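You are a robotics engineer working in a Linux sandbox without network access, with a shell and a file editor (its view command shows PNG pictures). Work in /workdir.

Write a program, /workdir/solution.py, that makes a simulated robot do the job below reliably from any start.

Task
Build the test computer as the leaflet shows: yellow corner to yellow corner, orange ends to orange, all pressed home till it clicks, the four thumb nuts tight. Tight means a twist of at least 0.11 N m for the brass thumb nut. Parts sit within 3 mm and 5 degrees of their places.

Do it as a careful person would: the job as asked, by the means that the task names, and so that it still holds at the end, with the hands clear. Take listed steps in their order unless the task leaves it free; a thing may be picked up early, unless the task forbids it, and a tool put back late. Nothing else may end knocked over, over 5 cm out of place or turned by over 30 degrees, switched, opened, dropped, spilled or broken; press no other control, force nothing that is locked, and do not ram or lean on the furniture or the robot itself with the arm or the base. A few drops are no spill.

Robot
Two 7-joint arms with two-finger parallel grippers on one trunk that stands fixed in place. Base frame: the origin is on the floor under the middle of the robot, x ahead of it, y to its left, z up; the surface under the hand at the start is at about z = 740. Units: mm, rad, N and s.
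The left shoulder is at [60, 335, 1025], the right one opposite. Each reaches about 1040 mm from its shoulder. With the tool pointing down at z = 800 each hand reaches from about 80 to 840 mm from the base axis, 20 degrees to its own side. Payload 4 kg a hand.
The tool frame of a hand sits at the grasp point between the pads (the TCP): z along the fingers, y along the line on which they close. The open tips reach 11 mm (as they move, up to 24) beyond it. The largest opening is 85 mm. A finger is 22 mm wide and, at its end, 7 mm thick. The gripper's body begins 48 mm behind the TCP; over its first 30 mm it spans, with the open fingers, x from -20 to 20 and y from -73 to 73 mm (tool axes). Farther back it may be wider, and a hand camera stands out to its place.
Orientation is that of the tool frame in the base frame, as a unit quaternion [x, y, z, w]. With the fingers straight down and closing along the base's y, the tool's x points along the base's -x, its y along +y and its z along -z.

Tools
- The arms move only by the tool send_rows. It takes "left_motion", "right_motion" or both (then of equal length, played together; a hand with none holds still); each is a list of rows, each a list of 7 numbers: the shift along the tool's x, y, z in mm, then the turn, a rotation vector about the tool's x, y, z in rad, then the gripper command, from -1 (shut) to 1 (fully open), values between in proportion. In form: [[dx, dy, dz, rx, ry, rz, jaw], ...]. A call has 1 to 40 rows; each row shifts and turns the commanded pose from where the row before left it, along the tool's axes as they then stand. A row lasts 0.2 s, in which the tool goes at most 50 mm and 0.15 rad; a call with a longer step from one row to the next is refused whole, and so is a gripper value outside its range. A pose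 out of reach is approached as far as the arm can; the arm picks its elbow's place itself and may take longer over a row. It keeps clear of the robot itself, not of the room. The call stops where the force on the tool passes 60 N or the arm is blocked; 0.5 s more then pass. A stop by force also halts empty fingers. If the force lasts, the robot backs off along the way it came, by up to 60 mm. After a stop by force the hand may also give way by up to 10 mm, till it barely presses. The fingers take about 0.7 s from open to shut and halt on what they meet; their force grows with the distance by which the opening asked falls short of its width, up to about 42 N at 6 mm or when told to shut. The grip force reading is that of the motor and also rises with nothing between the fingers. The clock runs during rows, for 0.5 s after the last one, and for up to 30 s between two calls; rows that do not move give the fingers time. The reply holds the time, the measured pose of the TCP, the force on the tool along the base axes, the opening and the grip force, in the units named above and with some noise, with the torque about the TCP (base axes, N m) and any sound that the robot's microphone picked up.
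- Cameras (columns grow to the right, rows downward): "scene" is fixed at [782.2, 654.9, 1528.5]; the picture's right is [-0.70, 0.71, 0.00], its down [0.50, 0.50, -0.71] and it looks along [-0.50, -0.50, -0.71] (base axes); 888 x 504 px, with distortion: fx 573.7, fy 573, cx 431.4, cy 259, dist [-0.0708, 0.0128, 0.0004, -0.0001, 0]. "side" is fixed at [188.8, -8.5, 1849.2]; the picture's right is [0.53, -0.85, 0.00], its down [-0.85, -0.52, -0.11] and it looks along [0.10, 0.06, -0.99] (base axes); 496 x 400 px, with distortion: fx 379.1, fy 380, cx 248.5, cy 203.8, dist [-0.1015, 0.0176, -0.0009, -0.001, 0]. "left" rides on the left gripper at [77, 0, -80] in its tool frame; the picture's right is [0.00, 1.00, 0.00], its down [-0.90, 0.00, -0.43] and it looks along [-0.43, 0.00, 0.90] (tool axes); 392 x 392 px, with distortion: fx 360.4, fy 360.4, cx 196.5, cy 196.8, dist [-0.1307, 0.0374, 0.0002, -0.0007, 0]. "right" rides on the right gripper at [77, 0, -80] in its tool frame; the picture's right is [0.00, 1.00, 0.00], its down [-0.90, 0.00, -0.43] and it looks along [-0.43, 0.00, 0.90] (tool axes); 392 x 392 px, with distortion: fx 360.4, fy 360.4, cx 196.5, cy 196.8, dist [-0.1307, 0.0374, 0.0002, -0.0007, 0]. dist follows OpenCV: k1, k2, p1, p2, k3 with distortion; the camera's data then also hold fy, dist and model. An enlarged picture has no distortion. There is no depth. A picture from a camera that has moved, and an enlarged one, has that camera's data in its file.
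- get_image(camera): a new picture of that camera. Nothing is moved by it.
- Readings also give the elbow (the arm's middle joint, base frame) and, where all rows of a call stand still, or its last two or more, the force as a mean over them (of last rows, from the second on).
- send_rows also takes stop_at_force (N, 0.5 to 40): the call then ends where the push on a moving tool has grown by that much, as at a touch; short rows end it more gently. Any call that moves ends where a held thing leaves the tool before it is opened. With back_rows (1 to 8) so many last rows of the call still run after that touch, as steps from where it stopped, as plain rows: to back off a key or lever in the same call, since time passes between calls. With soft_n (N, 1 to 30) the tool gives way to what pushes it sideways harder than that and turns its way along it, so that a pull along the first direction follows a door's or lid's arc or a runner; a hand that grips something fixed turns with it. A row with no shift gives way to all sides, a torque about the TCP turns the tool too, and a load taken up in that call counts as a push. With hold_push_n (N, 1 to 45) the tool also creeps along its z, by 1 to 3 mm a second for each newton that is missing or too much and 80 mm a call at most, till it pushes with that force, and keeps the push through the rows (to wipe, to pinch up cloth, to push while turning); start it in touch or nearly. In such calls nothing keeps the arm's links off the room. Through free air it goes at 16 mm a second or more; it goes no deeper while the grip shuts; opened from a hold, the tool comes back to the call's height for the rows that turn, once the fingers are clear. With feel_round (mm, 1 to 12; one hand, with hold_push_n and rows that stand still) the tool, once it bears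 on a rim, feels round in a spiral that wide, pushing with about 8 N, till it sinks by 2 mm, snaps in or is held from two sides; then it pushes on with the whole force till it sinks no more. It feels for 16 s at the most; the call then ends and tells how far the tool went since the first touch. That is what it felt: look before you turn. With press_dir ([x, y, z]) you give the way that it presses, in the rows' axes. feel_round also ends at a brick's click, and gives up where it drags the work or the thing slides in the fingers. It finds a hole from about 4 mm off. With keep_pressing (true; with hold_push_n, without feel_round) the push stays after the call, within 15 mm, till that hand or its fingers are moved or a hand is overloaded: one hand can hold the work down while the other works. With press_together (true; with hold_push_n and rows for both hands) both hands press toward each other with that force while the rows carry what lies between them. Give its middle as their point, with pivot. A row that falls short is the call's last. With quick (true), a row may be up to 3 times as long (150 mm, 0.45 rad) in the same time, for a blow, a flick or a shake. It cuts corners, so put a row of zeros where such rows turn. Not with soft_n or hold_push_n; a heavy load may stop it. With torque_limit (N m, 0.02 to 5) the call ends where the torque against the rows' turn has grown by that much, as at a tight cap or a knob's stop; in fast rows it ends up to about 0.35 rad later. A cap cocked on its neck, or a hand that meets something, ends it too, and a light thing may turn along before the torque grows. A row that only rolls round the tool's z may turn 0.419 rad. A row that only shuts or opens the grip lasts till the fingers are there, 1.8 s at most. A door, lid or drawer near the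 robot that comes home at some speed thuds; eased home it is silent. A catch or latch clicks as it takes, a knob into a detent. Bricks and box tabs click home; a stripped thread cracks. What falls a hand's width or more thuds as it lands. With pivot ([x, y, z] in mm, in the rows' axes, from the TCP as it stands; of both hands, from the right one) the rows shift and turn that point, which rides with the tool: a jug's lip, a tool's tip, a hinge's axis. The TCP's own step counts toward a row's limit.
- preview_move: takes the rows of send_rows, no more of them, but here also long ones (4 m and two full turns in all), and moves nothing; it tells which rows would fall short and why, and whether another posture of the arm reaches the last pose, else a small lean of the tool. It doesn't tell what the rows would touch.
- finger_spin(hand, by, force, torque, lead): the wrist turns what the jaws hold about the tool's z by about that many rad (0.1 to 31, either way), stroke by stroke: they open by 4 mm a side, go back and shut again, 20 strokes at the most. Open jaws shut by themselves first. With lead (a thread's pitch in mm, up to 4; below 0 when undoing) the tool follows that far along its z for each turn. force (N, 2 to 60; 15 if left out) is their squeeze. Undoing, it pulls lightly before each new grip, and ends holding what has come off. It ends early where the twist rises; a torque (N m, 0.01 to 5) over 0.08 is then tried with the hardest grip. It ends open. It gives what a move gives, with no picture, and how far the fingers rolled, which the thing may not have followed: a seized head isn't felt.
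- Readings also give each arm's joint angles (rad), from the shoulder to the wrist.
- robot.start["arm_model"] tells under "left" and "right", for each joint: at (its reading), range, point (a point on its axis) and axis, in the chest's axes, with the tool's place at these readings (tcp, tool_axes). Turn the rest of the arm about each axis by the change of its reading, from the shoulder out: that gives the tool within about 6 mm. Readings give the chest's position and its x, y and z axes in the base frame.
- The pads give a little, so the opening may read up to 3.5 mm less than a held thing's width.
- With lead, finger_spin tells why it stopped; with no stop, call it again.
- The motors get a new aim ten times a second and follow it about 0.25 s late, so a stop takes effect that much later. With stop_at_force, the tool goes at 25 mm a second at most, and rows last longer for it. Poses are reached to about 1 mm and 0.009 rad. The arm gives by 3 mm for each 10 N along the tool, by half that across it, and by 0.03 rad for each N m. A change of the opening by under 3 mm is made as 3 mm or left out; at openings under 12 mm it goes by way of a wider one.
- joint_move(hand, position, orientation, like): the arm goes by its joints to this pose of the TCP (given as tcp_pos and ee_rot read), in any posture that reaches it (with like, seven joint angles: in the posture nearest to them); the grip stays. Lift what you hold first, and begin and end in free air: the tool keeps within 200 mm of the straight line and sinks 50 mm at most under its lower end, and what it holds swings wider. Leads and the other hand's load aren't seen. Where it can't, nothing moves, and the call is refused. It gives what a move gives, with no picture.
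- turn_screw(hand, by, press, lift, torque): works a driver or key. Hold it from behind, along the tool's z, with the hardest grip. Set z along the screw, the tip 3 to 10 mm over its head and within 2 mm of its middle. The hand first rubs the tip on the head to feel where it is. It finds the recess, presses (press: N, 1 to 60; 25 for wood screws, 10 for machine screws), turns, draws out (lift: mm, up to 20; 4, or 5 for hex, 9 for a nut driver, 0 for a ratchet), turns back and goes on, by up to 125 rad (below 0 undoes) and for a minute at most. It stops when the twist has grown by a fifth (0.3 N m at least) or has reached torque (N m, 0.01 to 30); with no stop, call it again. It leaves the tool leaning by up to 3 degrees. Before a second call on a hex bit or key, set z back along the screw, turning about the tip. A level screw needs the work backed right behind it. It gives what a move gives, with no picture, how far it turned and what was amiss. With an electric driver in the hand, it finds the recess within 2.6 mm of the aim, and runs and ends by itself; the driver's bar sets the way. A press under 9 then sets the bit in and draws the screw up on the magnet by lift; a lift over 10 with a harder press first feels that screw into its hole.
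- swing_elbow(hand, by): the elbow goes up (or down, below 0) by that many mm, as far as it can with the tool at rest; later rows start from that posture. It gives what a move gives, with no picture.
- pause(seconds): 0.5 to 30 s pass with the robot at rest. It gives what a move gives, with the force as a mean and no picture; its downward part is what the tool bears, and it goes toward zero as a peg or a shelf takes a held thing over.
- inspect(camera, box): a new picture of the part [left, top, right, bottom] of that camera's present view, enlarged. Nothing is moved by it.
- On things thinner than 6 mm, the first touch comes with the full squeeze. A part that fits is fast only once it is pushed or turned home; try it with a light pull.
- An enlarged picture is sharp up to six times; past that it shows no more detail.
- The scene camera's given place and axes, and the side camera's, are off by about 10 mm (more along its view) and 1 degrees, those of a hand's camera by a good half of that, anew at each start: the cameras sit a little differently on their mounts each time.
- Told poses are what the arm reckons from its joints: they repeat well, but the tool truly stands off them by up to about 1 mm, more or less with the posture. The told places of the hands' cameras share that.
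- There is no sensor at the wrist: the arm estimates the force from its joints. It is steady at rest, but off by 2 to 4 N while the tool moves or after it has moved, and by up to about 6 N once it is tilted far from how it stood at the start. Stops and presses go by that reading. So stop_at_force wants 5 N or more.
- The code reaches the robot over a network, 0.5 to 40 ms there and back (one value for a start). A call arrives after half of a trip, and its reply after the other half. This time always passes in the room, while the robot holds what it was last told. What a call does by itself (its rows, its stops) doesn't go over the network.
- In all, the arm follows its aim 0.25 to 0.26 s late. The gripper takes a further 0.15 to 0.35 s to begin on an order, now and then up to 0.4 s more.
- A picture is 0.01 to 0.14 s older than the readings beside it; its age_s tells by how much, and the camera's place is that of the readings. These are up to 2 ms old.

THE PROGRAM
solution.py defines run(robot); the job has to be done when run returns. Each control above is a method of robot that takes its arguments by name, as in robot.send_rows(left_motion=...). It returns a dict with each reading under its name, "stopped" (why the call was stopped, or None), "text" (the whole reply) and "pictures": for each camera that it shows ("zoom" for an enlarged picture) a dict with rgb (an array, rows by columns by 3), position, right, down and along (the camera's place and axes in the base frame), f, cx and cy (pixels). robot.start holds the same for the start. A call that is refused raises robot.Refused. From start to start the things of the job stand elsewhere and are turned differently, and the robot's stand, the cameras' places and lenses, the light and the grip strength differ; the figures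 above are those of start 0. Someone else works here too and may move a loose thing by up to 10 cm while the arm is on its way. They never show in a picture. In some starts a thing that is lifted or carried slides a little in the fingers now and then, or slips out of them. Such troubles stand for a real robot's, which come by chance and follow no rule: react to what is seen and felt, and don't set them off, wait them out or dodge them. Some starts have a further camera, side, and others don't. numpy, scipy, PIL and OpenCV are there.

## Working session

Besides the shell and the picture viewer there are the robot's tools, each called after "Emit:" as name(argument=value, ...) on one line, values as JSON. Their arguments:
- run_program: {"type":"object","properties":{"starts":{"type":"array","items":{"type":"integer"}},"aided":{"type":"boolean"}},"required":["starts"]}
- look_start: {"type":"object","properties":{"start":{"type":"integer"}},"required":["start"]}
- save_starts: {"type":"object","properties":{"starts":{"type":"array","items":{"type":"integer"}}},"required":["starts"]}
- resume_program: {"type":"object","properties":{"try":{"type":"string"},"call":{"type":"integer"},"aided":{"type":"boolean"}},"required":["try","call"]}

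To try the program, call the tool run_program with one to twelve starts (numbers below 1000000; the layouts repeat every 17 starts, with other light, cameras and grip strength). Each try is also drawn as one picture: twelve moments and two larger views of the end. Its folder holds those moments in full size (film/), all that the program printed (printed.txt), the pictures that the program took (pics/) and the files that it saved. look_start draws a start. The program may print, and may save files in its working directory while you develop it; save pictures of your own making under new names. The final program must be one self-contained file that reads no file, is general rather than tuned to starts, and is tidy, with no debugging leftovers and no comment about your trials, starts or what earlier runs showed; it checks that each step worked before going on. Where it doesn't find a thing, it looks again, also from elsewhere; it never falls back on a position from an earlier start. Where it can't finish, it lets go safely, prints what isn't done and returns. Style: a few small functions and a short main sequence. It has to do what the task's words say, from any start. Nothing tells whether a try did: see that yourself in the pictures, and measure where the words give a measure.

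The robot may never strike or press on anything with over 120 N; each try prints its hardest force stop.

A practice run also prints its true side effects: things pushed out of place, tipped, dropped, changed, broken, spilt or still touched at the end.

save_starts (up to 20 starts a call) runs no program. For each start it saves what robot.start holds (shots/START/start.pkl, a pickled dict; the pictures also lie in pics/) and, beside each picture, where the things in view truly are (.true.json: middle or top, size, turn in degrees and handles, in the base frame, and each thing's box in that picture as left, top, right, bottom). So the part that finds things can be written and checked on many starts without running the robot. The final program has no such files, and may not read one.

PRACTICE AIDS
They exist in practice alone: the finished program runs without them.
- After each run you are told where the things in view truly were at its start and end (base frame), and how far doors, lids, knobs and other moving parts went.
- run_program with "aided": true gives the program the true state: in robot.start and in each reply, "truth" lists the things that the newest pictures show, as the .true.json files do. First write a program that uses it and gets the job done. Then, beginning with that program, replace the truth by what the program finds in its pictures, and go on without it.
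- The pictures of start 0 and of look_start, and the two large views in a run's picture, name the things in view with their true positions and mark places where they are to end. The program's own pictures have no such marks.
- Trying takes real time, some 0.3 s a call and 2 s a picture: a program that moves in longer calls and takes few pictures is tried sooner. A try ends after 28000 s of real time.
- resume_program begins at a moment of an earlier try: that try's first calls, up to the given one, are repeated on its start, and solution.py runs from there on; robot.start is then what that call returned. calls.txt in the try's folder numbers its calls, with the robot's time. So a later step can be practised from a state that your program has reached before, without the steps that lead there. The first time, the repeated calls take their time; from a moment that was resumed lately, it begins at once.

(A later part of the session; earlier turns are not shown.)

Emit:
run_program(starts=[102,103,104,106,108,111,112,114,118])

```text
start 102: the program ran to its end; ended at 1929 s after 1099 calls; force stops 0; side effects: none; picture: runs/028_start102/film.png
truly, at the start (base frame, mm): green mainboard middle [458.0, 385.0, 782.0], turned -90.0 degrees; processor middle [340.0, -90.0, 767.0], turned -90.0 degrees; brass thumb nut middle [396.0, 513.0, 758.0], turned -24.0 degrees; brass thumb nut middle [254.0, 494.0, 758.0], turned 117.0 degrees; brass thumb nut middle [313.0, 381.0, 758.0], turned -80.0 degrees; brass thumb nut middle [263.0, 126.0, 758.0], turned 103.0 degrees; socket frame middle [336.0, -172.0, 764.0], turned -90.0 degrees; chipset heat sink middle [290.0, -301.0, 757.0], turned -140.0 degrees; wireless module middle [249.0,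 22.0, 755.0], turned -122.0 degrees; security module middle [270.0, -145.0, 769.0], turned -90.0 degrees; beeper module middle [338.0, -299.0, 757.0], turned 58.0 degrees; boot stick middle [270.0, -255.0, 778.0], turned -90.0 degrees; white memory module middle [443.0, -236.0, 769.0], turned -90.0 degrees; white memory module middle [443.0, -284.0, 769.0], turned -90.0 degrees; tower cooler middle [453.0, -95.0, 808.0], turned -90.0 degrees; cooler fan middle [596.0, -191.0, 781.0], turned 178.0 degrees
truly, at the end (base frame, mm): green mainboard middle [398.0, 117.0, 794.0], turned -90.0 degrees; processor middle [376.0, 112.0, 784.0], turned -90.0 degrees; brass thumb nut middle [479.0, 1.0, 866.0], turned -66.0 degrees; brass thumb nut middle [312.0, 213.0, 786.0], turned -78.0 degrees; brass thumb nut middle [484.0, 213.0, 786.0], turned -155.0 degrees; brass thumb nut middle [450.0, 21.0, 786.0], turned 150.0 degrees; socket frame middle [376.0, 112.0, 782.0], turned 0.0 degrees; chipset heat sink middle [445.0, 132.0, 788.0], turned 90.0 degrees; wireless module middle [438.0, 55.0, 796.0], turned 90.0 degrees; beeper module middle [481.0, 183.0, 791.0], turned 90.0 degrees; boot stick middle [314.0, 137.0, 802.0], turned -90.0 degrees; white memory module middle [393.0, 180.0, 798.0], turned -90.0 degrees; white memory module middle [393.0, 199.0, 798.0], turned -90.0 degrees; tower cooler middle [376.0, 126.0, 836.0], turned -90.0 degrees; cooler fan middle [376.0, 145.0, 854.0], turned -90.0 degrees; small video card middle [479.0, 78.0, 820.0], turned -90.0 degrees
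The computer is built.

start 103: the program ran to its end; ended at 2086 s after 1191 calls; force stops 0; side effects: none; picture: runs/028_start103/film.png
truly, at the start (base frame, mm): green mainboard middle [458.0, 285.0, 782.0], turned -90.0 degrees; processor middle [340.0, -190.0, 767.0], turned -90.0 degrees; brass thumb nut middle [318.0, 377.0, 758.0], turned 158.0 degrees; brass thumb nut middle [280.0, 293.0, 758.0], turned -161.0 degrees; brass thumb nut middle [217.0, 295.0, 748.0], turned 90.0 degrees; brass thumb nut middle [252.0, 201.0, 758.0], turned -69.0 degrees; socket frame middle [336.0, -272.0, 764.0], turned -90.0 degrees; chipset heat sink middle [336.0, -355.0, 765.0], turned -90.0 degrees; wireless module middle [260.0, -126.0, 755.0], turned 142.0 degrees; security module middle [270.0, -245.0, 769.0], turned -90.0 degrees; beeper module middle [230.0, -220.0, 751.0], turned 147.0 degrees; boot stick middle [270.0, -355.0, 778.0], turned -90.0 degrees; white memory module middle [443.0, -336.0, 769.0], turned -90.0 degrees; white memory module middle [443.0, -384.0, 769.0], turned -90.0 degrees; tower cooler middle [517.0, -197.0, 792.0], turned 177.0 degrees; cooler fan middle [453.0, -278.0, 792.0], turned -90.0 degrees
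truly, at the end (base frame, mm): green mainboard middle [398.0, 18.0, 794.0], turned -90.0 degrees; processor middle [376.0, 13.0, 784.0], turned -90.0 degrees; brass thumb nut middle [450.0, -78.0, 786.0], turned 152.0 degrees; brass thumb nut middle [485.0, 114.0, 786.0], turned 157.0 degrees; brass thumb nut middle [313.0, 114.0, 786.0], turned 11.0 degrees; brass thumb nut middle [479.0, -98.0, 866.0], turned -76.0 degrees; socket frame middle [376.0, 13.0, 782.0], turned 0.0 degrees; chipset heat sink middle [445.0, 33.0, 788.0], turned -90.0 degrees; wireless module middle [438.0, -44.0, 796.0], turned -90.0 degrees; security module middle [445.0, -7.0, 793.0], turned 90.0 degrees; boot stick middle [314.0, 39.0, 802.0], turned -90.0 degrees; white memory module middle [394.0, 82.0, 797.0], turned -90.0 degrees; white memory module middle [394.0, 101.0, 798.0], turned -90.0 degrees; tower cooler middle [376.0, 28.0, 836.0], turned -90.0 degrees; cooler fan middle [376.0, 46.0, 854.0], turned -90.0 degrees; small video card middle [480.0, -21.0, 820.0], turned -90.0 degrees
Attempt 1: the thumb nut is not where it was.
Attempt 2: the thumb nut has left the fingers.
Attempt 1: the fingers missed the processor.
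Attempt 1: the beeper module is not where it was.
Attempt 1: the cooler fan has left the fingers.
The computer is built.

start 104: the program ran to its end; ended at 1903 s after 1120 calls; force stops 0; side effects: none; picture: runs/028_start104/film.png
truly, at the start (base frame, mm): green mainboard middle [458.0, 285.0, 782.0], turned -90.0 degrees; processor middle [340.0, -190.0, 767.0], turned -90.0 degrees; brass thumb nut middle [261.0, 256.0, 758.0], turned -29.0 degrees; brass thumb nut middle [329.0, 339.0, 758.0], turned -132.0 degrees; brass thumb nut middle [339.0, 271.0, 758.0], turned -52.0 degrees; brass thumb nut middle [313.0, 231.0, 758.0], turned -104.0 degrees; socket frame middle [336.0, -272.0, 764.0], turned -90.0 degrees; chipset heat sink middle [338.0, -382.0, 761.0], turned 137.0 degrees; wireless module middle [239.0, -166.0, 755.0], turned -157.0 degrees; security module middle [270.0, -245.0, 769.0], turned -90.0 degrees; beeper module middle [221.0, -261.0, 746.0], turned 0.0 degrees; boot stick middle [270.0, -355.0, 778.0], turned -90.0 degrees; white memory module middle [443.0, -336.0, 769.0], turned -90.0 degrees; white memory module middle [443.0, -384.0, 769.0], turned -90.0 degrees; tower cooler middle [445.0, -201.0, 785.0], turned -91.0 degrees; cooler fan middle [453.0, -278.0, 792.0], turned -90.0 degrees
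truly, at the end (base frame, mm): green mainboard middle [398.0, 18.0, 794.0], turned -90.0 degrees; processor middle [376.0, 13.0, 784.0], turned -90.0 degrees; brass thumb nut middle [484.0, 114.0, 786.0], turned 27.0 degrees; brass thumb nut middle [479.0, -98.0, 866.0], turned -92.0 degrees; brass thumb nut middle [312.0, 114.0, 786.0], turned -23.0 degrees; brass thumb nut middle [450.0, -78.0, 786.0], turned -16.0 degrees; socket frame middle [377.0, 13.0, 782.0], turned 0.0 degrees; chipset heat sink middle [445.0, 33.0, 788.0], turned -90.0 degrees; wireless module middle [439.0, -45.0, 796.0], turned -90.0 degrees; security module middle [446.0, -7.0, 793.0], turned 90.0 degrees; beeper module middle [481.0, 84.0, 790.0], turned -90.0 degrees; boot stick middle [314.0, 38.0, 802.0], turned -90.0 degrees; white memory module middle [394.0, 81.0, 797.0], turned -90.0 degrees; white memory module middle [394.0, 100.0, 798.0], turned -90.0 degrees; tower cooler middle [376.0, 27.0, 836.0], turned -90.0 degrees; cooler fan middle [376.0, 46.0, 854.0], turned -90.0 degrees
Attempt 1: the socket frame has slid too far in the fingers.
The computer is built.

start 106: the program ran to its end; ended at 2050 s after 1163 calls; force stops 0; side effects: none; picture: runs/028_start106/film.png
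truly, at the start (base frame, mm): green mainboard middle [458.0, 235.0, 782.0], turned -90.0 degrees; processor middle [340.0, -240.0, 767.0], turned -90.0 degrees; brass thumb nut middle [229.0, 271.0, 747.0], turned -26.0 degrees; brass thumb nut middle [267.0, 240.0, 758.0], turned 163.0 degrees; brass thumb nut middle [328.0, 244.0, 758.0], turned -15.0 degrees; brass thumb nut middle [255.0, 142.0, 758.0], turned 139.0 degrees; socket frame middle [336.0, -322.0, 764.0], turned -90.0 degrees; chipset heat sink middle [307.0, -407.0, 761.0], turned -114.0 degrees; wireless module middle [247.0, -258.0, 755.0], turned 26.0 degrees; security module middle [270.0, -295.0, 769.0], turned -90.0 degrees; beeper module middle [292.0, -201.0, 757.0], turned 91.0 degrees; boot stick middle [270.0, -405.0, 778.0], turned -90.0 degrees; white memory module middle [443.0, -386.0, 769.0], turned -90.0 degrees; white memory module middle [443.0, -434.0, 769.0], turned -90.0 degrees; tower cooler middle [453.0, -245.0, 808.0], turned -90.0 degrees; cooler fan middle [453.0, -328.0, 792.0], turned -90.0 degrees
truly, at the end (base frame, mm): green mainboard middle [399.0, -33.0, 794.0], turned -90.0 degrees; processor middle [377.0, -38.0, 784.0], turned -90.0 degrees; brass thumb nut middle [479.0, -149.0, 866.0], turned 32.0 degrees; brass thumb nut middle [484.0, 63.0, 786.0], turned 171.0 degrees; brass thumb nut middle [312.0, 63.0, 786.0], turned -10.0 degrees; brass thumb nut middle [450.0, -129.0, 786.0], turned 49.0 degrees; socket frame middle [377.0, -38.0, 782.0], turned 0.0 degrees; chipset heat sink middle [445.0, -18.0, 788.0], turned -90.0 degrees; wireless module middle [439.0, -95.0, 796.0], turned 90.0 degrees; security module middle [446.0, -58.0, 793.0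], turned 90.0 degrees; beeper module middle [481.0, 33.0, 790.0], turned 90.0 degrees; boot stick middle [314.0, -13.0, 802.0], turned -90.0 degrees; white memory module middle [394.0, 30.0, 798.0], turned -90.0 degrees; white memory module middle [393.0, 49.0, 797.0], turned -90.0 degrees; tower cooler middle [376.0, -24.0, 836.0], turned -90.0 degrees; cooler fan middle [376.0, -5.0, 854.0], turned -90.0 degrees
Attempt 1: the fingers missed the video card.
Attempt 2: the fingers missed the video card.
Attempt 3: the fingers missed the video card.
Attempt 4: the fingers missed the video card.
Attempt 5: the fingers missed the video card.
The computer is built.

start 108: the program ran to its end; ended at 1812 s after 1019 calls; force stops 0; side effects: none; picture: runs/028_start108/film.png
truly, at the start (base frame, mm): green mainboard middle [458.0, 235.0, 782.0], turned -90.0 degrees; processor middle [340.0, -240.0, 767.0], turned -90.0 degrees; brass thumb nut middle [323.0, 299.0, 758.0], turned 79.0 degrees; brass thumb nut middle [239.0, 219.0, 758.0], turned 13.0 degrees; brass thumb nut middle [255.0, 284.0, 758.0], turned 90.0 degrees; brass thumb nut middle [213.0, 51.0, 748.0], turned 91.0 degrees; socket frame middle [336.0, -322.0, 764.0], turned -90.0 degrees; chipset heat sink middle [256.0, -126.0, 760.0], turned -52.0 degrees; wireless module middle [228.0, -393.0, 751.0], turned -7.0 degrees; security module middle [270.0, -295.0, 769.0], turned -90.0 degrees; beeper module middle [256.0, -445.0, 757.0], turned 13.0 degrees; boot stick middle [270.0, -405.0, 778.0], turned -90.0 degrees; white memory module middle [443.0, -386.0, 769.0], turned -90.0 degrees; white memory module middle [443.0, -434.0, 769.0], turned -90.0 degrees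; tower cooler middle [453.0, -245.0, 808.0], turned -90.0 degrees; cooler fan middle [453.0, -328.0, 792.0], turned -90.0 degrees
truly, at the end (base frame, mm): green mainboard middle [397.0, -33.0, 794.0], turned -90.0 degrees; processor middle [375.0, -38.0, 784.0], turned -90.0 degrees; brass thumb nut middle [478.0, -150.0, 866.0], turned -167.0 degrees; brass thumb nut middle [484.0, 62.0, 786.0], turned 6.0 degrees; brass thumb nut middle [312.0, 63.0, 786.0], turned 159.0 degrees; brass thumb nut middle [449.0, -130.0, 786.0], turned 161.0 degrees; socket frame middle [375.0, -38.0, 782.0], turned 0.0 degrees; chipset heat sink middle [444.0, -18.0, 788.0], turned 90.0 degrees; wireless module middle [437.0, -95.0, 796.0], turned 90.0 degrees; security module middle [444.0, -59.0, 793.0], turned 90.0 degrees; beeper module middle [480.0, 33.0, 790.0], turned -90.0 degrees; boot stick middle [313.0, -13.0, 802.0], turned -90.0 degrees; white memory module middle [393.0, 30.0, 798.0], turned -90.0 degrees; white memory module middle [393.0, 49.0, 797.0], turned -90.0 degrees; tower cooler middle [375.0, -24.0, 836.0], turned -90.0 degrees; cooler fan middle [375.0, -5.0, 854.0], turned -90.0 degrees
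The computer is built.

start 111: the program ran to its end; ended at 4883 s after 3101 calls; force stops 0; side effects: none; picture: runs/028_start111/film.png
truly, at the start (base frame, mm): green mainboard middle [608.0, 35.0, 782.0], turned -90.0 degrees; processor middle [490.0, -440.0, 767.0], turned -90.0 degrees; brass thumb nut middle [462.0, 164.0, 758.0], turned 65.0 degrees; brass thumb nut middle [377.0, 46.0, 747.0], turned 59.0 degrees; brass thumb nut middle [405.0, 128.0, 758.0], turned -50.0 degrees; brass thumb nut middle [404.0, -47.0, 758.0], turned -55.0 degrees; socket frame middle [486.0, -522.0, 764.0], turned -90.0 degrees; chipset heat sink middle [383.0, -659.0, 754.0], turned -135.0 degrees; wireless module middle [384.0, -492.0, 754.0], turned -59.0 degrees; security module middle [420.0, -495.0, 769.0], turned -90.0 degrees; beeper module middle [445.0, -608.0, 757.0], turned -38.0 degrees; boot stick middle [420.0, -605.0, 778.0], turned -90.0 degrees; white memory module middle [593.0, -586.0, 769.0], turned -90.0 degrees; white memory module middle [593.0, -634.0, 769.0], turned -90.0 degrees; tower cooler middle [603.0, -445.0, 808.0], turned -90.0 degrees; cooler fan middle [603.0, -528.0, 792.0], turned -90.0 degrees
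truly, at the end (base frame, mm): green mainboard middle [505.0, -174.0, 794.0], turned -81.0 degrees; processor middle [484.0, -182.0, 784.0], turned -81.0 degrees; brass thumb nut middle [461.0, 182.0, 756.0], turned 48.0 degrees; brass thumb nut middle [574.0, -66.0, 786.0], turned 113.0 degrees; brass thumb nut middle [405.0, -94.0, 786.0], turned -92.0 degrees; brass thumb nut middle [572.0, -261.0, 786.0], turned -34.0 degrees; socket frame middle [484.0, -183.0, 782.0], turned -81.0 degrees; chipset heat sink middle [549.0, -152.0, 788.0], turned -81.0 degrees; wireless module middle [538.0, -209.0, 790.0], turned -172.0 degrees; security module middle [421.0, -483.0, 769.0], turned -90.0 degrees; beeper module middle [441.0, -593.0, 757.0], turned 142.0 degrees; boot stick middle [421.0, -593.0, 778.0], turned -90.0 degrees; white memory module middle [594.0, -572.0, 769.0], turned -90.0 degrees; white memory module middle [594.0, -620.0, 769.0], turned -90.0 degrees; tower cooler middle [603.0, -434.0, 808.0], turned -90.0 degrees; cooler fan middle [604.0, -516.0, 792.0], turned -90.0 degrees
Attempt 1: the mainboard has left the fingers.
Attempt 1: the wireless module did not click.
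Attempt 2: the fingers missed the wireless module.
Attempt 3: the wireless module has left the fingers.
Attempt 4: the wireless module was not found.
Attempt 5: the wireless module was not found.
Attempt 6: the wireless module was not found.
Attempt 7: the wireless module was not found.
Attempt 8: the wireless module was not found.
Attempt 9: the wireless module was not found.
Attempt 10: the wireless module was not found.
Stopped: the wireless module could not be mounted. Not mounted: wireless module, security module, beeper module, boot stick, memory module, memory module, tower cooler, cooler fan, video card, thumb nut.

start 112: the program ran to its end; ended at 1877 s after 1087 calls; force stops 0; side effects: none; picture: runs/028_start112/film.png
truly, at the start (base frame, mm): green mainboard middle [458.0, 285.0, 782.0], turned -90.0 degrees; processor middle [340.0, -190.0, 767.0], turned -90.0 degrees; brass thumb nut middle [247.0, 390.0, 758.0], turned -48.0 degrees; brass thumb nut middle [336.0, 301.0, 758.0], turned 37.0 degrees; brass thumb nut middle [337.0, 384.0, 758.0], turned -83.0 degrees; brass thumb nut middle [247.0, 4.0, 758.0], turned -67.0 degrees; socket frame middle [336.0, -272.0, 764.0], turned -90.0 degrees; chipset heat sink middle [304.0, -397.0, 760.0], turned 176.0 degrees; wireless module middle [355.0, -415.0, 751.0], turned -91.0 degrees; security module middle [270.0, -245.0, 769.0], turned -90.0 degrees; beeper module middle [269.0, -131.0, 757.0], turned 39.0 degrees; boot stick middle [270.0, -355.0, 778.0], turned -90.0 degrees; white memory module middle [443.0, -336.0, 769.0], turned -90.0 degrees; white memory module middle [443.0, -384.0, 769.0], turned -90.0 degrees; tower cooler middle [453.0, -195.0,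 808.0], turned -90.0 degrees; cooler fan middle [453.0, -278.0, 792.0], turned -90.0 degrees
truly, at the end (base frame, mm): green mainboard middle [400.0, 16.0, 794.0], turned -90.0 degrees; processor middle [377.0, 11.0, 784.0], turned -90.0 degrees; brass thumb nut middle [480.0, -101.0, 866.0], turned 52.0 degrees; brass thumb nut middle [487.0, 111.0, 786.0], turned 50.0 degrees; brass thumb nut middle [315.0, 112.0, 786.0], turned -56.0 degrees; brass thumb nut middle [451.0, -81.0, 786.0], turned -7.0 degrees; socket frame middle [378.0, 11.0, 782.0], turned -1.0 degrees; chipset heat sink middle [447.0, 31.0, 788.0], turned -90.0 degrees; wireless module middle [440.0, -46.0, 796.0], turned -90.0 degrees; security module middle [447.0, -9.0, 793.0], turned 90.0 degrees; beeper module middle [483.0, 81.0, 790.0], turned -90.0 degrees; boot stick middle [316.0, 36.0, 802.0], turned -90.0 degrees; white memory module middle [396.0, 79.0, 797.0], turned -90.0 degrees; white memory module middle [396.0, 98.0, 798.0], turned -90.0 degrees; tower cooler middle [378.0, 25.0, 836.0], turned -90.0 degrees; cooler fan middle [378.0, 44.0, 854.0], turned -90.0 degrees
The computer is built.

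start 114: the program ran to its end; ended at 1788 s after 1005 calls; force stops 0; side effects: none; picture: runs/028_start114/film.png
truly, at the start (base frame, mm): green mainboard middle [608.0, -65.0, 782.0], turned -90.0 degrees; processor middle [490.0, -540.0, 767.0], turned -90.0 degrees; brass thumb nut middle [480.0, 59.0, 758.0], turned 20.0 degrees; brass thumb nut middle [410.0, -83.0, 758.0], turned 140.0 degrees; brass thumb nut middle [392.0, -40.0, 758.0], turned -27.0 degrees; brass thumb nut middle [700.0, -257.0, 758.0], turned 21.0 degrees; socket frame middle [486.0, -622.0, 764.0], turned -90.0 degrees; chipset heat sink middle [461.0, -764.0, 754.0], turned -112.0 degrees; wireless module middle [384.0, -497.0, 754.0], turned -59.0 degrees; security module middle [420.0, -595.0, 769.0], turned -90.0 degrees; beeper module middle [397.0, -769.0, 752.0], turned -74.0 degrees; boot stick middle [420.0, -705.0, 778.0], turned -90.0 degrees; white memory module middle [593.0, -686.0, 769.0], turned -90.0 degrees; white memory module middle [593.0, -734.0, 769.0], turned -90.0 degrees; tower cooler middle [603.0, -545.0, 808.0], turned -90.0 degrees; cooler fan middle [603.0, -628.0, 792.0], turned -90.0 degrees
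truly, at the end (base frame, mm): green mainboard middle [549.0, -333.0, 794.0], turned -90.0 degrees; processor middle [527.0, -338.0, 784.0], turned -90.0 degrees; brass thumb nut middle [463.0, -237.0, 786.0], turned 48.0 degrees; brass thumb nut middle [600.0, -429.0, 786.0], turned 154.0 degrees; brass thumb nut middle [635.0, -237.0, 786.0], turned -131.0 degrees; brass thumb nut middle [629.0, -449.0, 866.0], turned 7.0 degrees; socket frame middle [527.0, -338.0, 782.0], turned 0.0 degrees; chipset heat sink middle [596.0, -318.0, 788.0], turned -90.0 degrees; wireless module middle [588.0, -395.0, 796.0], turned 90.0 degrees; security module middle [596.0, -358.0, 793.0], turned -90.0 degrees; beeper module middle [632.0, -267.0, 790.0], turned -90.0 degrees; boot stick middle [465.0, -314.0, 802.0], turned -90.0 degrees; white memory module middle [544.0, -270.0, 798.0], turned -90.0 degrees; white memory module middle [544.0, -251.0, 797.0], turned -90.0 degrees; tower cooler middle [527.0, -324.0, 836.0], turned -90.0 degrees; cooler fan middle [527.0, -305.0, 854.0], turned -90.0 degrees
Attempt 1: the beeper module did not click.
The computer is built.

start 118: the program ran to its end; ended at 2099 s after 1259 calls; force stops 0; side effects: none; picture: runs/028_start118/film.png
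truly, at the start (base frame, mm): green mainboard middle [458.0, 185.0, 782.0], turned -90.0 degrees; processor middle [340.0, -290.0, 767.0], turned -90.0 degrees; brass thumb nut middle [317.0, 290.0, 758.0], turned -37.0 degrees; brass thumb nut middle [210.0, 212.0, 748.0], turned 91.0 degrees; brass thumb nut middle [342.0, 190.0, 758.0], turned 85.0 degrees; brass thumb nut middle [242.0, 54.0, 758.0], turned 148.0 degrees; socket frame middle [336.0, -372.0, 764.0], turned -90.0 degrees; chipset heat sink middle [226.0, -380.0, 751.0], turned -97.0 degrees; wireless module middle [219.0, -296.0, 744.0], turned 89.0 degrees; security module middle [270.0, -345.0, 769.0], turned -90.0 degrees; beeper module middle [249.0, -487.0, 757.0], turned -40.0 degrees; boot stick middle [270.0, -455.0, 778.0], turned -90.0 degrees; white memory module middle [443.0, -436.0, 769.0], turned -90.0 degrees; white memory module middle [443.0, -484.0, 769.0], turned -90.0 degrees; tower cooler middle [453.0, -295.0, 808.0], turned -90.0 degrees; cooler fan middle [453.0, -378.0, 792.0], turned -90.0 degrees
truly, at the end (base frame, mm): green mainboard middle [399.0, -82.0, 794.0], turned -90.0 degrees; processor middle [377.0, -87.0, 784.0], turned -90.0 degrees; brass thumb nut middle [480.0, -199.0, 866.0], turned -144.0 degrees; brass thumb nut middle [313.0, 13.0, 786.0], turned 0.0 degrees; brass thumb nut middle [485.0, 13.0, 786.0], turned -4.0 degrees; brass thumb nut middle [451.0, -179.0, 786.0], turned -117.0 degrees; socket frame middle [377.0, -87.0, 782.0], turned 0.0 degrees; chipset heat sink middle [446.0, -67.0, 788.0], turned 90.0 degrees; wireless module middle [439.0, -144.0, 796.0], turned -90.0 degrees; beeper module middle [482.0, -16.0, 791.0], turned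 89.0 degrees; boot stick middle [315.0, -63.0, 802.0], turned -90.0 degrees; white memory module middle [395.0, -19.0, 797.0], turned -90.0 degrees; white memory module middle [395.0, 0.0, 797.0], turned -90.0 degrees; tower cooler middle [377.0, -73.0, 836.0], turned -90.0 degrees; cooler fan middle [377.0, -54.0, 854.0], turned -90.0 degrees; small video card middle [480.0, -121.0, 820.0], turned -90.0 degrees
Attempt 1: the mainboard has left the fingers.
Attempt 1: the fingers missed the processor.
Attempt 2: the fingers missed the processor.
The computer is built.
```

```bash
cd /workdir; cut -c1-210 runs/028_start111/log.txt | head -90
```

```text
[3 1 c1] mount left [-1.1 -1.7 -7.5  0.1  0.2  0.2] 0.58
[6 3 c2] mount right [ 2.  -7.6  8.1 -0.5 -0.   0.3] 0.52
[19 22 c4] kit [ 548.3 -232.3  778.8    0.    -0.     0. ]
[25 30 c4] leaflet LEAFLET_STAND [216.6 -92.1 -36.6] [  5.1 -69.8   1.1] 0.59
[36 51 c6] confirm mainboard [ 0.2  0.5 -0.1  0.2  0.1 -0. ] 0.65
[44 63 c6] confirm memory module [-0.1 -1.5  0.  -1.1  0.1 -0. ] 0.79
[50 69 c7] confirm memory module [ 0.1 -0.6 -0.   0.  -0.1  0. ] 0.78
[56 75 c8] confirm tower cooler [-0.2 -0.  -0.1  0.  -0.1 -0. ] 0.53
[62 82 c8] confirm cooler fan [-0.1 -0.7 -0.  -0.4  0.1  0. ] 0.55
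[70 95 c9] confirm video card [ 0.8  0.6 -0.   0.2 -0.2 -0. ] 0.57
[77 103 c10] confirm processor [ 0.  -0.  -0.   0.2 -0.1 -0. ] 0.64
[83 109 c10] confirm socket frame [ 0.2  0.  -0.   0.3 -0.  -0.1] 0.7
[89 114 c11] confirm chipset heat sink LOST 0.11
[95 120 c11] confirm wireless module LOST 0.26
[101 126 c12] confirm security module [ 0.2 -0.4 -0.  -0.8 -0.4 -2. ] 0.52
[107 131 c12] confirm beeper module LOST 0.16
[113 136 c12] confirm boot stick [ 0.2 -0.1 -0.  -0.3 -0.1 -1.9] 0.59
[122 145 c15]   recognise chipset heat sink None 0 [ -62. -372.] 3 views 0.11 L 1 [ -65.7 -373.5    2.3] tilt 120 mid [ 482.9 -613.6  776.6]
[131 156 c17]   recognise wireless module None 0 [-128. -207.] 3 views 0.09 L 0.3 [-139.7 -200.4  -47.1] tilt 29 mid [ 416.8 -434.5  746.2]
[140 167 c19]   recognise beeper module None 0 [-128. -317.] 3 views 0.06 L 0.3 [-133.  -305.2  -20.5] tilt 99 mid [ 416.  -549.2  756.4]
[152 181 c21]   recognise chipset heat sink blue 851 [-165. -425.] 3 views 0.67 L 1 [-162.1 -423.6  -32.9] tilt 24 mid [ 383.5 -658.2  754.1]
[161 192 c26]   recognise beeper module black 151 [-102. -373.] 3 views 0.5 L 1 [-110.5 -384.7  -21.8] tilt 92 mid [ 445.3 -607.7  756.6]
[170 205 c27]   recognise thumb nut gold 110 [-156. -246.] 3 views 0.15 L 1 [-148.8 -249.2  -23.1] tilt 56 mid [ 394.3 -483.8  759.6]
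[170 205 c29]   recognise wireless module gold 110 [-156. -246.] 3 views 0.62 L 1 [-151.6 -249.5  -17.8] tilt 112 mid [ 384.7 -491.4  754.6]
[195 234 c31]   recognise thumb nut gold 229 [-146.  187.] 3 views 0.65 L 1 [-144.1  186.3  -27.8] tilt 1 mid [404.1 -46.1 758. ]
[208 254 c32]   recognise thumb nut gold 279 [-172.  281.] 3 views 0.72 L 1 [-170.7  279.4  -38.4] tilt 1 mid [377.3  46.9 747.4]
[222 272 c34]   recognise thumb nut gold 212 [-147.  357.] 3 views 0.62 L 1 [-143.1  361.1  -28. ] tilt 1 mid [405.  128.6 757.8]
[231 287 c35]   recognise thumb nut gold 272 [-88. 395.] 3 views 0.7 L 1 [-86.1 396.8 -27.8] tilt 1 mid [461.9 164.5 758. ]
[231 287 c35] STOCK []
[232 289 c35] CHECKPOINT before 0 mainboard call 232 MB 239
[242 303 c35]   watch
[242 303 c36]   plan mainboard [ 60.  268.4 -11.7] tilt 0 ready slant 0 right cost 2.7 w 23 open 37/37 slant at goal 0
[247 312 c36]   refit grasp BOARD moved [-0.1 -0.5 -0. ] [ 0.4 -0.2 -0.1] score 0.58
[252 319 c36]   grasped mainboard width 25.1 of 23.4
[255 323 c36]     STOPPED send_rows stopped in row 4 (right hand): the held thing left the tool; the commanded pose is now the measured one
[255 323 c36]   TROUBLE send the mainboard has left the fingers
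[258 330 c36]   watch
[261 333 c36]   changes 238 261 [(4839, 47.0, 117.0)]
[270 343 c44]   recognise mainboard None 4839 [ 47. 117.] 3 views 0.6 L 1 [ 61.3 222.6 -10.8] tilt 0 mid [609.5  -9.6 783.4]
[270 343 c44]   plan mainboard [ 61.3 222.6 -10.8] tilt 0 ready slant 0 right cost 3.7 w 23 open 37/37 slant at goal 0
[273 354 c45]   refit grasp BOARD moved [ 0.3 -0.8 -0. ] [ 0.3 -0.7 -0.2] score 0.54
[278 362 c45]   grasped mainboard width 24.8 of 23.4
[283 367 c45]   refit check_hold BOARD moved [0.1 0.1 0. ] [ 0.3 -0.6 -0.4] score 0.45
[288 374 c45]     insert True feel:[ 0.2 -0.4  0.2]
[288 374 c45]   release mainboard [ 0.4 -0.1  0.8] tilt 0 F [ 0.5 -0.4 -4.5] w 24.8
[291 378 c45]   placed, clicks 0
[297 386 c46] confirm mainboard [-0.5  0.8 -0.1  0.2 -0.  -0.2] 0.6
[298 388 c46] CHECKPOINT before 1 thumb nut call 298 MB 239
[304 394 c46]   watch
[304 394 c46]   plan thumb nut [-144.1  186.3  -27.8] tilt 1 ready slant 1 right cost 5.0 w 16 open 30/30 slant at goal 0
[308 404 c46]   refit grasp NUT moved [ 0.3 -0.6 -0. ] [ 0.8  0.1 -0. ] score 0.54
[313 412 c46]   grasped thumb nut width 15.5 of 16.0
[319 420 c47]   refit check_hold NUT moved [-0.2  0.1  0. ] [-0.6  0.7  0.5] score 0.64
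[320 420 c47]   refit aim STUD moved [ 0.7 -1.   0. ] [-0. -0. -0.] score 0.57
[324 426 c47]     insert True feel:[-0.1 -0.3 -0.1]
[324 426 c47]   release thumb nut [ 52.  -96.7   4.1] tilt 0 F [ 0.7  0.1 -0.4] w 15.5
[327 430 c47]   placed, clicks 0
[330 436 c47]   refit tighten NUT moved [ 0.1 -0.  -0. ] [-0. -0. -0.] score 0.62
[346 576 c47]     spin the twist at the wrist rose to the torque asked for fingers rolled: 0.384 strokes: 2 stopped: the twist at the wrist rose to the torque asked for
[349 579 c47]   tight
[350 580 c47] CHECKPOINT before 2 thumb nut call 350 MB 239
[356 589 c47]   watch
[356 589 c48]   plan thumb nut [-170.7  279.4  -38.4] tilt 1 ready slant 1 right cost 8.4 w 16 open 25/30 slant at goal 0
[361 602 c48]   refit grasp NUT moved [ 0.1 -0.2 -0. ] [0.3 0.5 0.2] score 0.69
[366 609 c48]   grasped thumb nut width 15.5 of 16.0
[374 624 c48]   refit check_hold NUT moved [ 0.4 -0.   0. ] [ 0.5  0.2 -0.4] score 0.67
[375 624 c48]   refit aim STUD moved [-0.2 -1.2 -0. ] [ 0. -0. -0.] score 0.55
[380 632 c48]     insert True feel:[-0.1  0.6 -1. ]
[380 632 c48]   release thumb nut [85.5 95.9  4.1] tilt 0 F [ 0.1 -0.3 -0.9] w 15.5
[383 636 c48]   placed, clicks 0
[388 649 c48]   refit tighten NUT moved [-0.7  0.7 -0. ] [-0.  0.  0.] score 0.43
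[406 760 c48]     spin the twist at the wrist rose to the torque asked for fingers rolled: 0.838 strokes: 2 stopped: the twist at the wrist rose to the torque asked for
[409 763 c48]   tight
[410 764 c48] CHECKPOINT before 3 thumb nut call 410 MB 239
[417 773 c49]   watch
[417 773 c49]   plan thumb nut [-143.1  361.1  -28. ] tilt 1 ready slant 1 right cost 5.2 w 16 open 30/30 slant at goal 0
[420 780 c49]   refit grasp NUT moved [ 0.1  0.  -0. ] [-0.   0.3  0.1] score 0.7
[423 785 c49]   grasped thumb nut width 15.5 of 16.0
[428 791 c49]   refit check_hold NUT moved [-0.3 -0.1 -0. ] [ 0.3  0.2 -0.2] score 0.68
[429 791 c49]   refit aim STUD moved [-0.7 -0.8  0. ] [ 0. -0. -0.] score 0.55
[434 798 c49]     insert True feel:[ 0.3 -0.6 -1. ]
[434 798 c49]   release thumb nut [-86.5  95.7   3.9] tilt 0 F [0.4 0.2 1. ] w 15.5
[437 802 c49]   placed, clicks 0
[440 806 c50]   refit tighten NUT moved [-0.3 -0.3 -0. ] [0. 0. 0.] score 0.56
[458 906 c50]     spin the twist at the wrist rose to the torque asked for fingers rolled: 0.209 strokes: 2 stopped: the twist at the wrist rose to the torque asked for
[461 909 c50]   tight
[462 910 c50] CHECKPOINT before 4 processor call 462 MB 239
[469 923 c50]   watch
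[469 923 c51]   plan processor [ -58.2 -207.1  -13.6] tilt 0 ready slant 0 right cost 5.7 w 32 open 46/46 slant at goal 0
[472 929 c51]   refit grasp PROCESSOR moved [-0.  -0.4  0. ] [-0.  0.  0.] score 0.52
```

View /workdir/runs/028_start111/film.png

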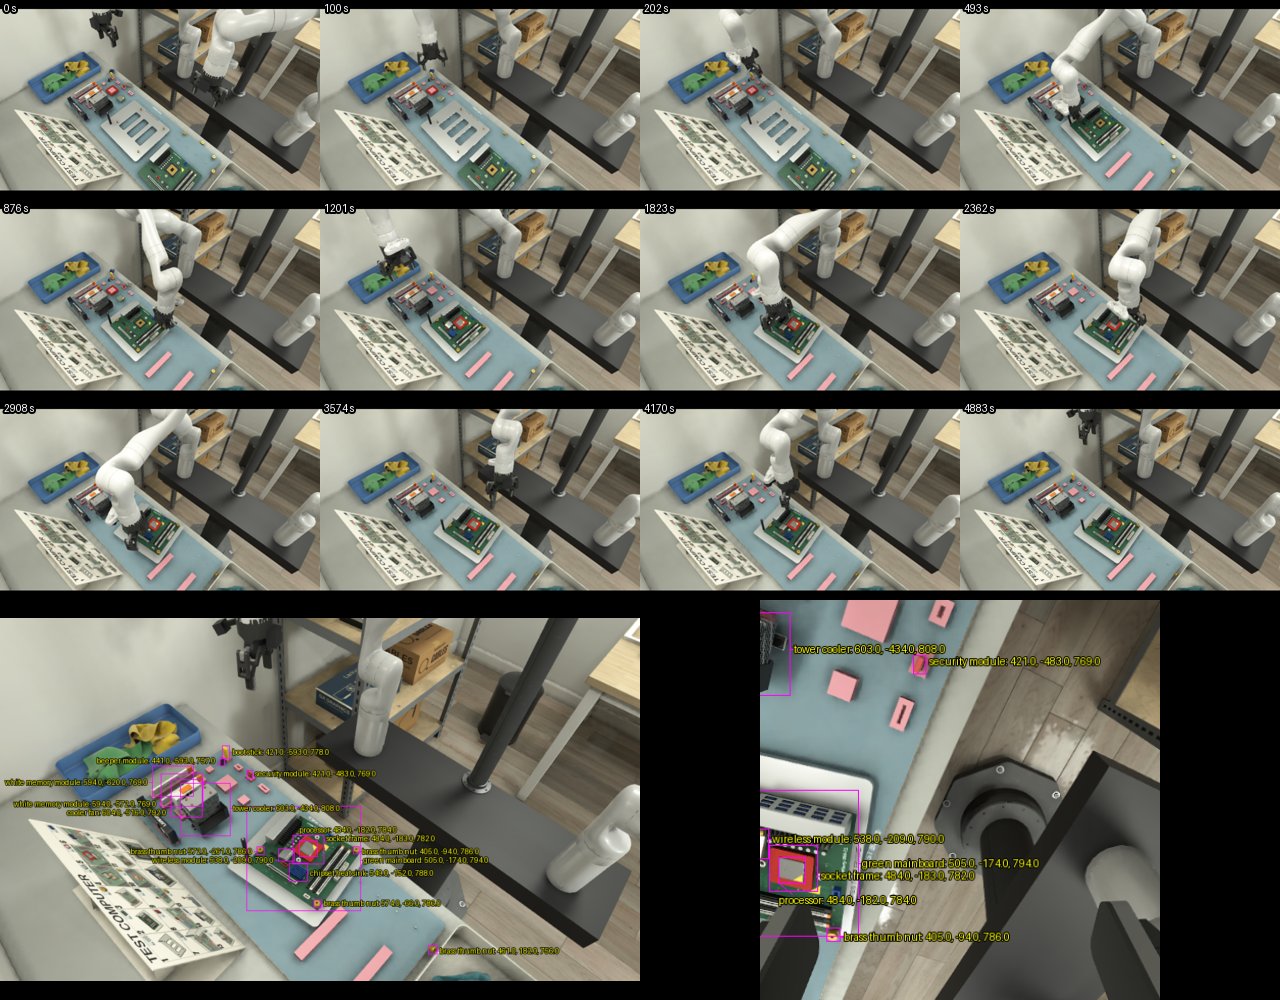

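```bash
cd /workdir; grep -n "CHECKPOINT before 7" -A90 runs/028_start111/log.txt | cut -d- -f2- | cut -c1-250
```

```text
120:[558 1038 c54] CHECKPOINT before 7 wireless module call 558 MB 239
[564 1045 c54]   watch
[564 1045 c63]   plan wireless module [-151.6 -249.5  -17.8] tilt 112 ready slant 22 right cost 7.5 w 30 open 44/42 slant at goal 65 left cost 12.9 w 8 open 22/22 slant at goal 30
[567 1060 c64]   refit grasp WIRELESS moved [-1.1  0.4 -0. ] [ 0.   0.8 -1.9] score 0.4
[572 1068 c64]   grasped wireless module width 30.4 of 29.7
[577 1075 c64]   refit check_hold WIRELESS moved [0.2 0.1 0. ] [ 0.4 -2.  -0.4] score 0.49
[586 1092 c64]   side check 3 views 0.56 [-1.   0.1  1.9] [ 1.2 -2.5 -0.9]
[591 1104 c65]   refit grasp WIRELESS moved [ 0.1 -0.5 -0. ] [-0.   0.2  0.8] score 0.63
[596 1112 c65]   grasped wireless module width 9.3 of 8.3
[596 1112 c65]   release wireless module [ 39.5 224.   99.4] tilt 92 F [-1.6  0.8 -0.4] w 30.1
[604 1127 c65]   refit check_hold WIRELESS moved [ 0.6  0.  -0. ] [-0.5  1.9  0.1] score 0.5
[605 1127 c65]   refit aim BOARD moved [-0.4 -0.6 -0. ] [0.  0.  0.1] score 0.6
[613 1136 c65]     insert False feel:[ 0.  -0.6  5.4] 19:[ 1.3 -0.2  4.8] F13 5:[ 1.3 -0.4  4.8] F7
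[620 1145 c65]     insert False feel:[ 0.  -0.1  4.8] 19:[ 1.  -0.5  4.6] F13 5:[ 1.1 -0.6  4.6] F6
[628 1155 c65]     insert False feel:[0.3 0.1 4.5] 19:[1.2 0.2 4.4] F13 30:[3.  0.  2.9] F24 5:[ 1.4 -0.6  2.5] F10
[635 1164 c65]     insert True feel:[ 0.8 -0.5  2.5] 19:[ 1.8 -0.4  1.9] F14 30:[ 3.1 -0.3  1.2] F25 5:[ 2.2 -0.9  1.5] F9
[635 1164 c65]   release wireless module [ 39.8 -63.3   1.5] tilt 0 F [-2.9  5.9  9.3] w 9.3
[638 1168 c65]   placed, clicks 0
[646 1186 c65]     feel press 30 False short by [-0.7  0.8  0.3] F [ 0.6  1.6 -0.7]
[650 1194 c65]     feel press 40 False short by [-0.6  0.9 -0.8] F [-1.   1.5 -1.9]
[651 1196 c65]   TROUBLE press the wireless module did not click
[654 1201 c65]   watch
[663 1210 c67]   recognise wireless module None 0 [ 39. -62.] 3 views 0.73 L 1 [ 29.  -55.1   7.2] tilt 95 mid [ 575.  -270.9  784.5]
[663 1210 c70]   plan wireless module [ 29.  -55.1   7.2] tilt 95 DETOUR slant 12 right cost 9.9 w 33 open 38/47 slant at goal 10
[666 1218 c70]   refit grasp WIRELESS moved [ 0.5 -0.1 -0. ] [-0.1 -0.4 -0.2] score 0.51
[674 1230 c70]   TROUBLE grasp the fingers missed the wireless module
[677 1235 c70]   watch
[686 1245 c72]   recognise wireless module None 0 [ 27. -44.] 3 views 0.8 L 1 [ 25.9 -54.8   5.6] tilt 87 mid [ 574.5 -270.4  785.3]
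[686 1245 c80]   plan wireless module [ 25.9 -54.8   5.6] tilt 87 ready slant 14 right cost 10.0 w 33 open 38/45 slant at goal 56 left cost 11.4 w 8 open 22/22 slant at goal 40
[689 1260 c80]   refit grasp WIRELESS moved [ 0.1 -0.3 -0. ] [-0.5 -0.3  0.1] score 0.66
[694 1268 c80]   grasped wireless module width 33.2 of 33.4
[697 1272 c80]     STOPPED send_rows stopped in row 8 (right hand): the held thing left the tool; the commanded pose is now the measured one
[697 1272 c80]   TROUBLE send the wireless module has left the fingers
[706 1284 c81] confirm tower cooler LOST 0.22
[713 1292 c82] confirm cooler fan LOST 0.18
[720 1304 c82] confirm video card LOST 0.36
[731 1319 c92]   recognise tower cooler None 0 [  55. -215.] 3 views 0.44 L 1 [  56.6 -213.2  -25.7] tilt 2 mid [ 604.1 -432.8  808.5]
[742 1346 c98]   recognise cooler fan None 0 [  55. -295.] 3 views 0.59 L 1 [  55.1 -283.6  -27.5] tilt 0 mid [ 603.7 -515.8  792. ]
[751 1366 c98]   survey examine got 2 of 3
[751 1366 c104]   recognise video card None 0 [ 153. -316.] 2 views 0.39 L 1 [ 148.8 -261.8  -28.2] tilt 1 mid [ 705.3 -518.4  789.2]
[751 1366 c104]   watch
[755 1376 c104]   changes 561 755 [(66617, 7.0, -7.0)]
[768 1390 c109]   recognise wireless module gold 306 [-160.  134.] 3 views 0.23 L 1 [-145.4  138.4    8.5] tilt 139 mid [ 401.2 -104.8  774.6]
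[781 1408 c111]   recognise wireless module gold 300 [-143.  150.] 3 views 0.18 L 1 [-144.7  141.1    8. ] tilt 134 mid [ 396.8 -101.2  775.2]
[792 1428 c116]   recognise wireless module gold 253 [ 49. 182.] 3 views 0.26 L 1 [ 27.  168.5   6.5] tilt 123 mid [587.2 -56.6 776.2]
[810 1455 c118]   recognise wireless module gold 97 [-125. -351.] 3 views 0.2 L 1 [-130.1 -356.1    8.5] tilt 137 mid [ 429.9 -588.9  775. ]
[830 1481 c120]   recognise wireless module gold 330 [  8. 167.] 3 views 0.19 L 1 [ 34.4 164.6   8.1] tilt 144 mid [575.7 -60.5 773.4]
[843 1499 c122]   recognise wireless module gold 299 [  8. 143.] 3 views 0.18 L 1 [ 21.2 173.1   3. ] tilt 111 mid [583.1 -51.7 775.8]
[858 1524 c127]   recognise wireless module gold 251 [-152.  121.] 3 views 0.21 L 1 [-143.9  140.5    3.2] tilt 119 mid [418.5 -88.4 773.9]
[869 1547 c132]   recognise wireless module gold 91 [-87. 418.] 3 views 0.29 L 1 [-86.8 413.9 -25.4] tilt 85 mid [444.6 180.8 754.7]
[883 1567 c134]   recognise wireless module gold 335 [-147.  168.] 3 views 0.17 L 1 [-145.3  141.5    8.8] tilt 133 mid [ 401.5 -103.1  776.2]
[892 1580 c139]   recognise wireless module gold 211 [ 49. 202.] 3 views 0.22 L 1 [ 24.9 168.5   9.4] tilt 144 mid [574.8 -54.1 774.6]
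[904 1598 c141]   recognise wireless module gold 242 [-162.  169.] 3 views 0.12 L 1 [-146.1  141.8    9.6] tilt 134 mid [413.5 -87.2 776.6]
[913 1609 c143]   recognise wireless module gold 290 [ 33. 204.] 3 views 0.17 L 0.6 [ 29.5 168.8  12.8] tilt 124 mid [581.2 -76.9 782.2]
[928 1626 c145]   recognise wireless module gold 58 [-150. -325.] 3 views 0.12 L 1 [-123.  -355.1   11.2] tilt 148 mid [ 417.1 -589.7  775.8]
[956 1659 c147]   recognise wireless module gold 249 [-177.  118.] 3 views 0.18 L 1 [-142.6  139.1    5.7] tilt 126 mid [ 400.5 -105.9  774.8]
[968 1674 c152]   recognise wireless module gold 69 [-169.  141.] 3 views 0.28 L 1 [-159.9  135.5  -13.3] tilt 89 mid [ 391.2 -113.4  765.8]
[977 1687 c154]   recognise wireless module gold 19 [-129.   76.] 3 views 0.13 L 1 [-96.5  77.7  -0. ] tilt 114 mid [ 437.1 -150.4  771.9]
[989 1700 c159]   recognise wireless module gold 22 [-128.  100.] 3 views 0.28 L 1 [-101.9   81.2   -2.7] tilt 102 mid [ 459.7 -160.6  772.5]
[1001 1718 c161]   recognise wireless module gold 222 [-158. -359.] 3 views 0.16 L 1 [-123.6 -358.3    1.2] tilt 91 mid [ 424.9 -574.   779.7]
[1027 1760 c164]   recognise wireless module gold 105 [ 14. 125.] 3 views 0.12 L 0.6 [ 27.6 166.1   5.7] tilt 90 mid [578.5 -82.6 784.4]
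[1039 1784 c170]   recognise wireless module gold 22 [ 20. 146.] 3 views 0.23 L 1 [ 23.7 172.1  12.1] tilt 113 mid [585.7 -53.4 784.2]
[1056 1812 c176]   recognise wireless module gold 208 [-161.   89.] 3 views 0.23 L 1 [-142.3  134.6    8.5] tilt 129 mid [418.8 -95.8 776.7]
[1068 1833 c178]   recognise wireless module gold 67 [ 37. 127.] 3 views 0.18 L 1 [ 29.1 166.    8.5] tilt 138 mid [577.3 -77.5 774.9]
[1079 1848 c181]   recognise wireless module gold 17 [-151.  119.] 3 views 0.19 L 1 [-140.2  138.8    7.7] tilt 137 mid [ 400.4 -102.3  774.4]
[1079 1848 c181]   TROUBLE find the wireless module was not found
[1082 1855 c181]   watch
[1087 1864 c181]   changes 561 1087 [(66595, 7.0, -6.0)]
[1100 1879 c184]   recognise wireless module gold 306 [-160.  134.] 3 views 0.19 L 1 [-145.6  139.2    6.2] tilt 130 mid [ 401.7 -105.9  774.2]
[1113 1894 c186]   recognise wireless module gold 302 [-143.  150.] 3 views 0.14 L 0.6 [-137.4  138.1   12.6] tilt 136 mid [ 400.9 -100.5  779.4]
[1123 1911 c188]   recognise wireless module gold 255 [ 49. 182.] 3 views 0.17 L 1 [ 33.4 169.3   8.2] tilt 143 mid [579.7 -72.8 773.6]
[1141 1935 c194]   recognise wireless module gold 92 [-125. -351.] 3 views 0.31 L 1 [-133.8 -362.2    2.5] tilt 58 mid [ 400.7 -594.7  790.1]
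[1160 1963 c196]   recognise wireless module gold 327 [  8. 167.] 3 views 0.2 L 1 [ 22.8 170.9   7. ] tilt 110 mid [584.9 -54.1 780.1]
[1173 1982 c198]   recognise wireless module gold 302 [  8. 143.] 3 views 0.17 L 1 [ 24.9 167.1   4.6] tilt 128 mid [579.6 -53.7 773.1]
[1187 2006 c204]   recognise wireless module gold 269 [-152.  120.] 3 views 0.25 L 1 [-144.5  143.4    3.4] tilt 119 mid [417.7 -84.6 774.1]
[1197 2026 c209]   recognise wireless module gold 99 [-87. 418.] 3 views 0.33 L 1 [-87.7 412.2 -29.1] tilt 54 mid [446.8 180.1 759.4]
[1211 2047 c212]   recognise wireless module gold 323 [-147.  168.] 3 views 0.2 L 1 [-145.8  143.3    8.7] tilt 145 mid [411.6 -86.5 773.8]
[1220 2060 c217]   recognise wireless module gold 207 [ 49. 202.] 3 views 0.25 L 1 [ 24.5 168.6  13.7] tilt 143 mid [571.4 -53.7 779.1]
[1232 2079 c219]   recognise wireless module gold 247 [-162.  169.] 3 views 0.17 L 1 [-140.8  137.9    3.7] tilt 141 mid [399.  -88.1 769.5]
[1241 2089 c224]   recognise wireless module gold 285 [ 33. 203.] 3 views 0.24 L 1 [ 27.5 169.1  14.4] tilt 144 mid [574.6 -53.3 779.7]
[1256 2110 c226]   recognise wireless module gold 57 [-150. -325.] 3 views 0.13 L 1 [-122.9 -354.7   11.3] tilt 148 mid [ 417.3 -589.5  775.9]
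[1277 2132 c228]   recognise wireless module gold 37 [ 30. 175.] 3 views 0.17 L 1 [ 27.7 169.8   5.6] tilt 123 mid [587.2 -54.3 775.2]
[1289 2148 c234]   recognise wireless module gold 22 [-167.  133.] 3 views 0.22 L 1 [-148.9  134.9    9.1] tilt 164 mid [ 402.8 -100.8  771.9]
[1302 2167 c236]   recognise wireless module gold 248 [-177.  118.] 3 views 0.17 L 1 [-142.7  139.     5.7] tilt 138 mid [ 397.6 -101.1  772.1]
[1314 2183 c238]   recognise wireless module gold 67 [-169.  142.] 3 views 0.18 L 1 [-145.9  139.6    5.5] tilt 129 mid [ 401.7 -105.8  773.8]
[1323 2193 c240]   recognise wireless module gold 19 [-129.   75.] 3 views 0.17 L 1 [-102.8   77.    -4. ] tilt 92 mid [ 446.5 -138.7  774.1]
[1338 2209 c243]   recognise wireless module gold 218 [-158. -359.] 3 views 0.12 L 1 [-126.9 -361.8    1.5] tilt 142 mid [ 432.  -594.7  767. ]
[1362 2244 c245]   recognise wireless module gold 111 [ 14. 125.] 3 views 0.14 L 1 [ 28.4 164.5   4.8] tilt 121 mid [582.1 -81.  775.1]
[1375 2267 c250]   recognise wireless module gold 20 [ 19. 145.] 3 views 0.23 L 1 [ 25.1 171.   13.8] tilt 112 mid [587.4 -54.8 786.4]
[1390 2291 c256]   recognise wireless module gold 202 [-147.   86.] 3 views 0.21 L 1 [-142.5  137.5    7.5] tilt 126 mid [418.9 -97.9 776.4]
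[1400 2310 c258]   recognise wireless module gold 58 [ 40. 125.] 3 views 0.19 L 1 [ 29.  165.6   9.2] tilt 137 mid [577.5 -78.  775.7]
```

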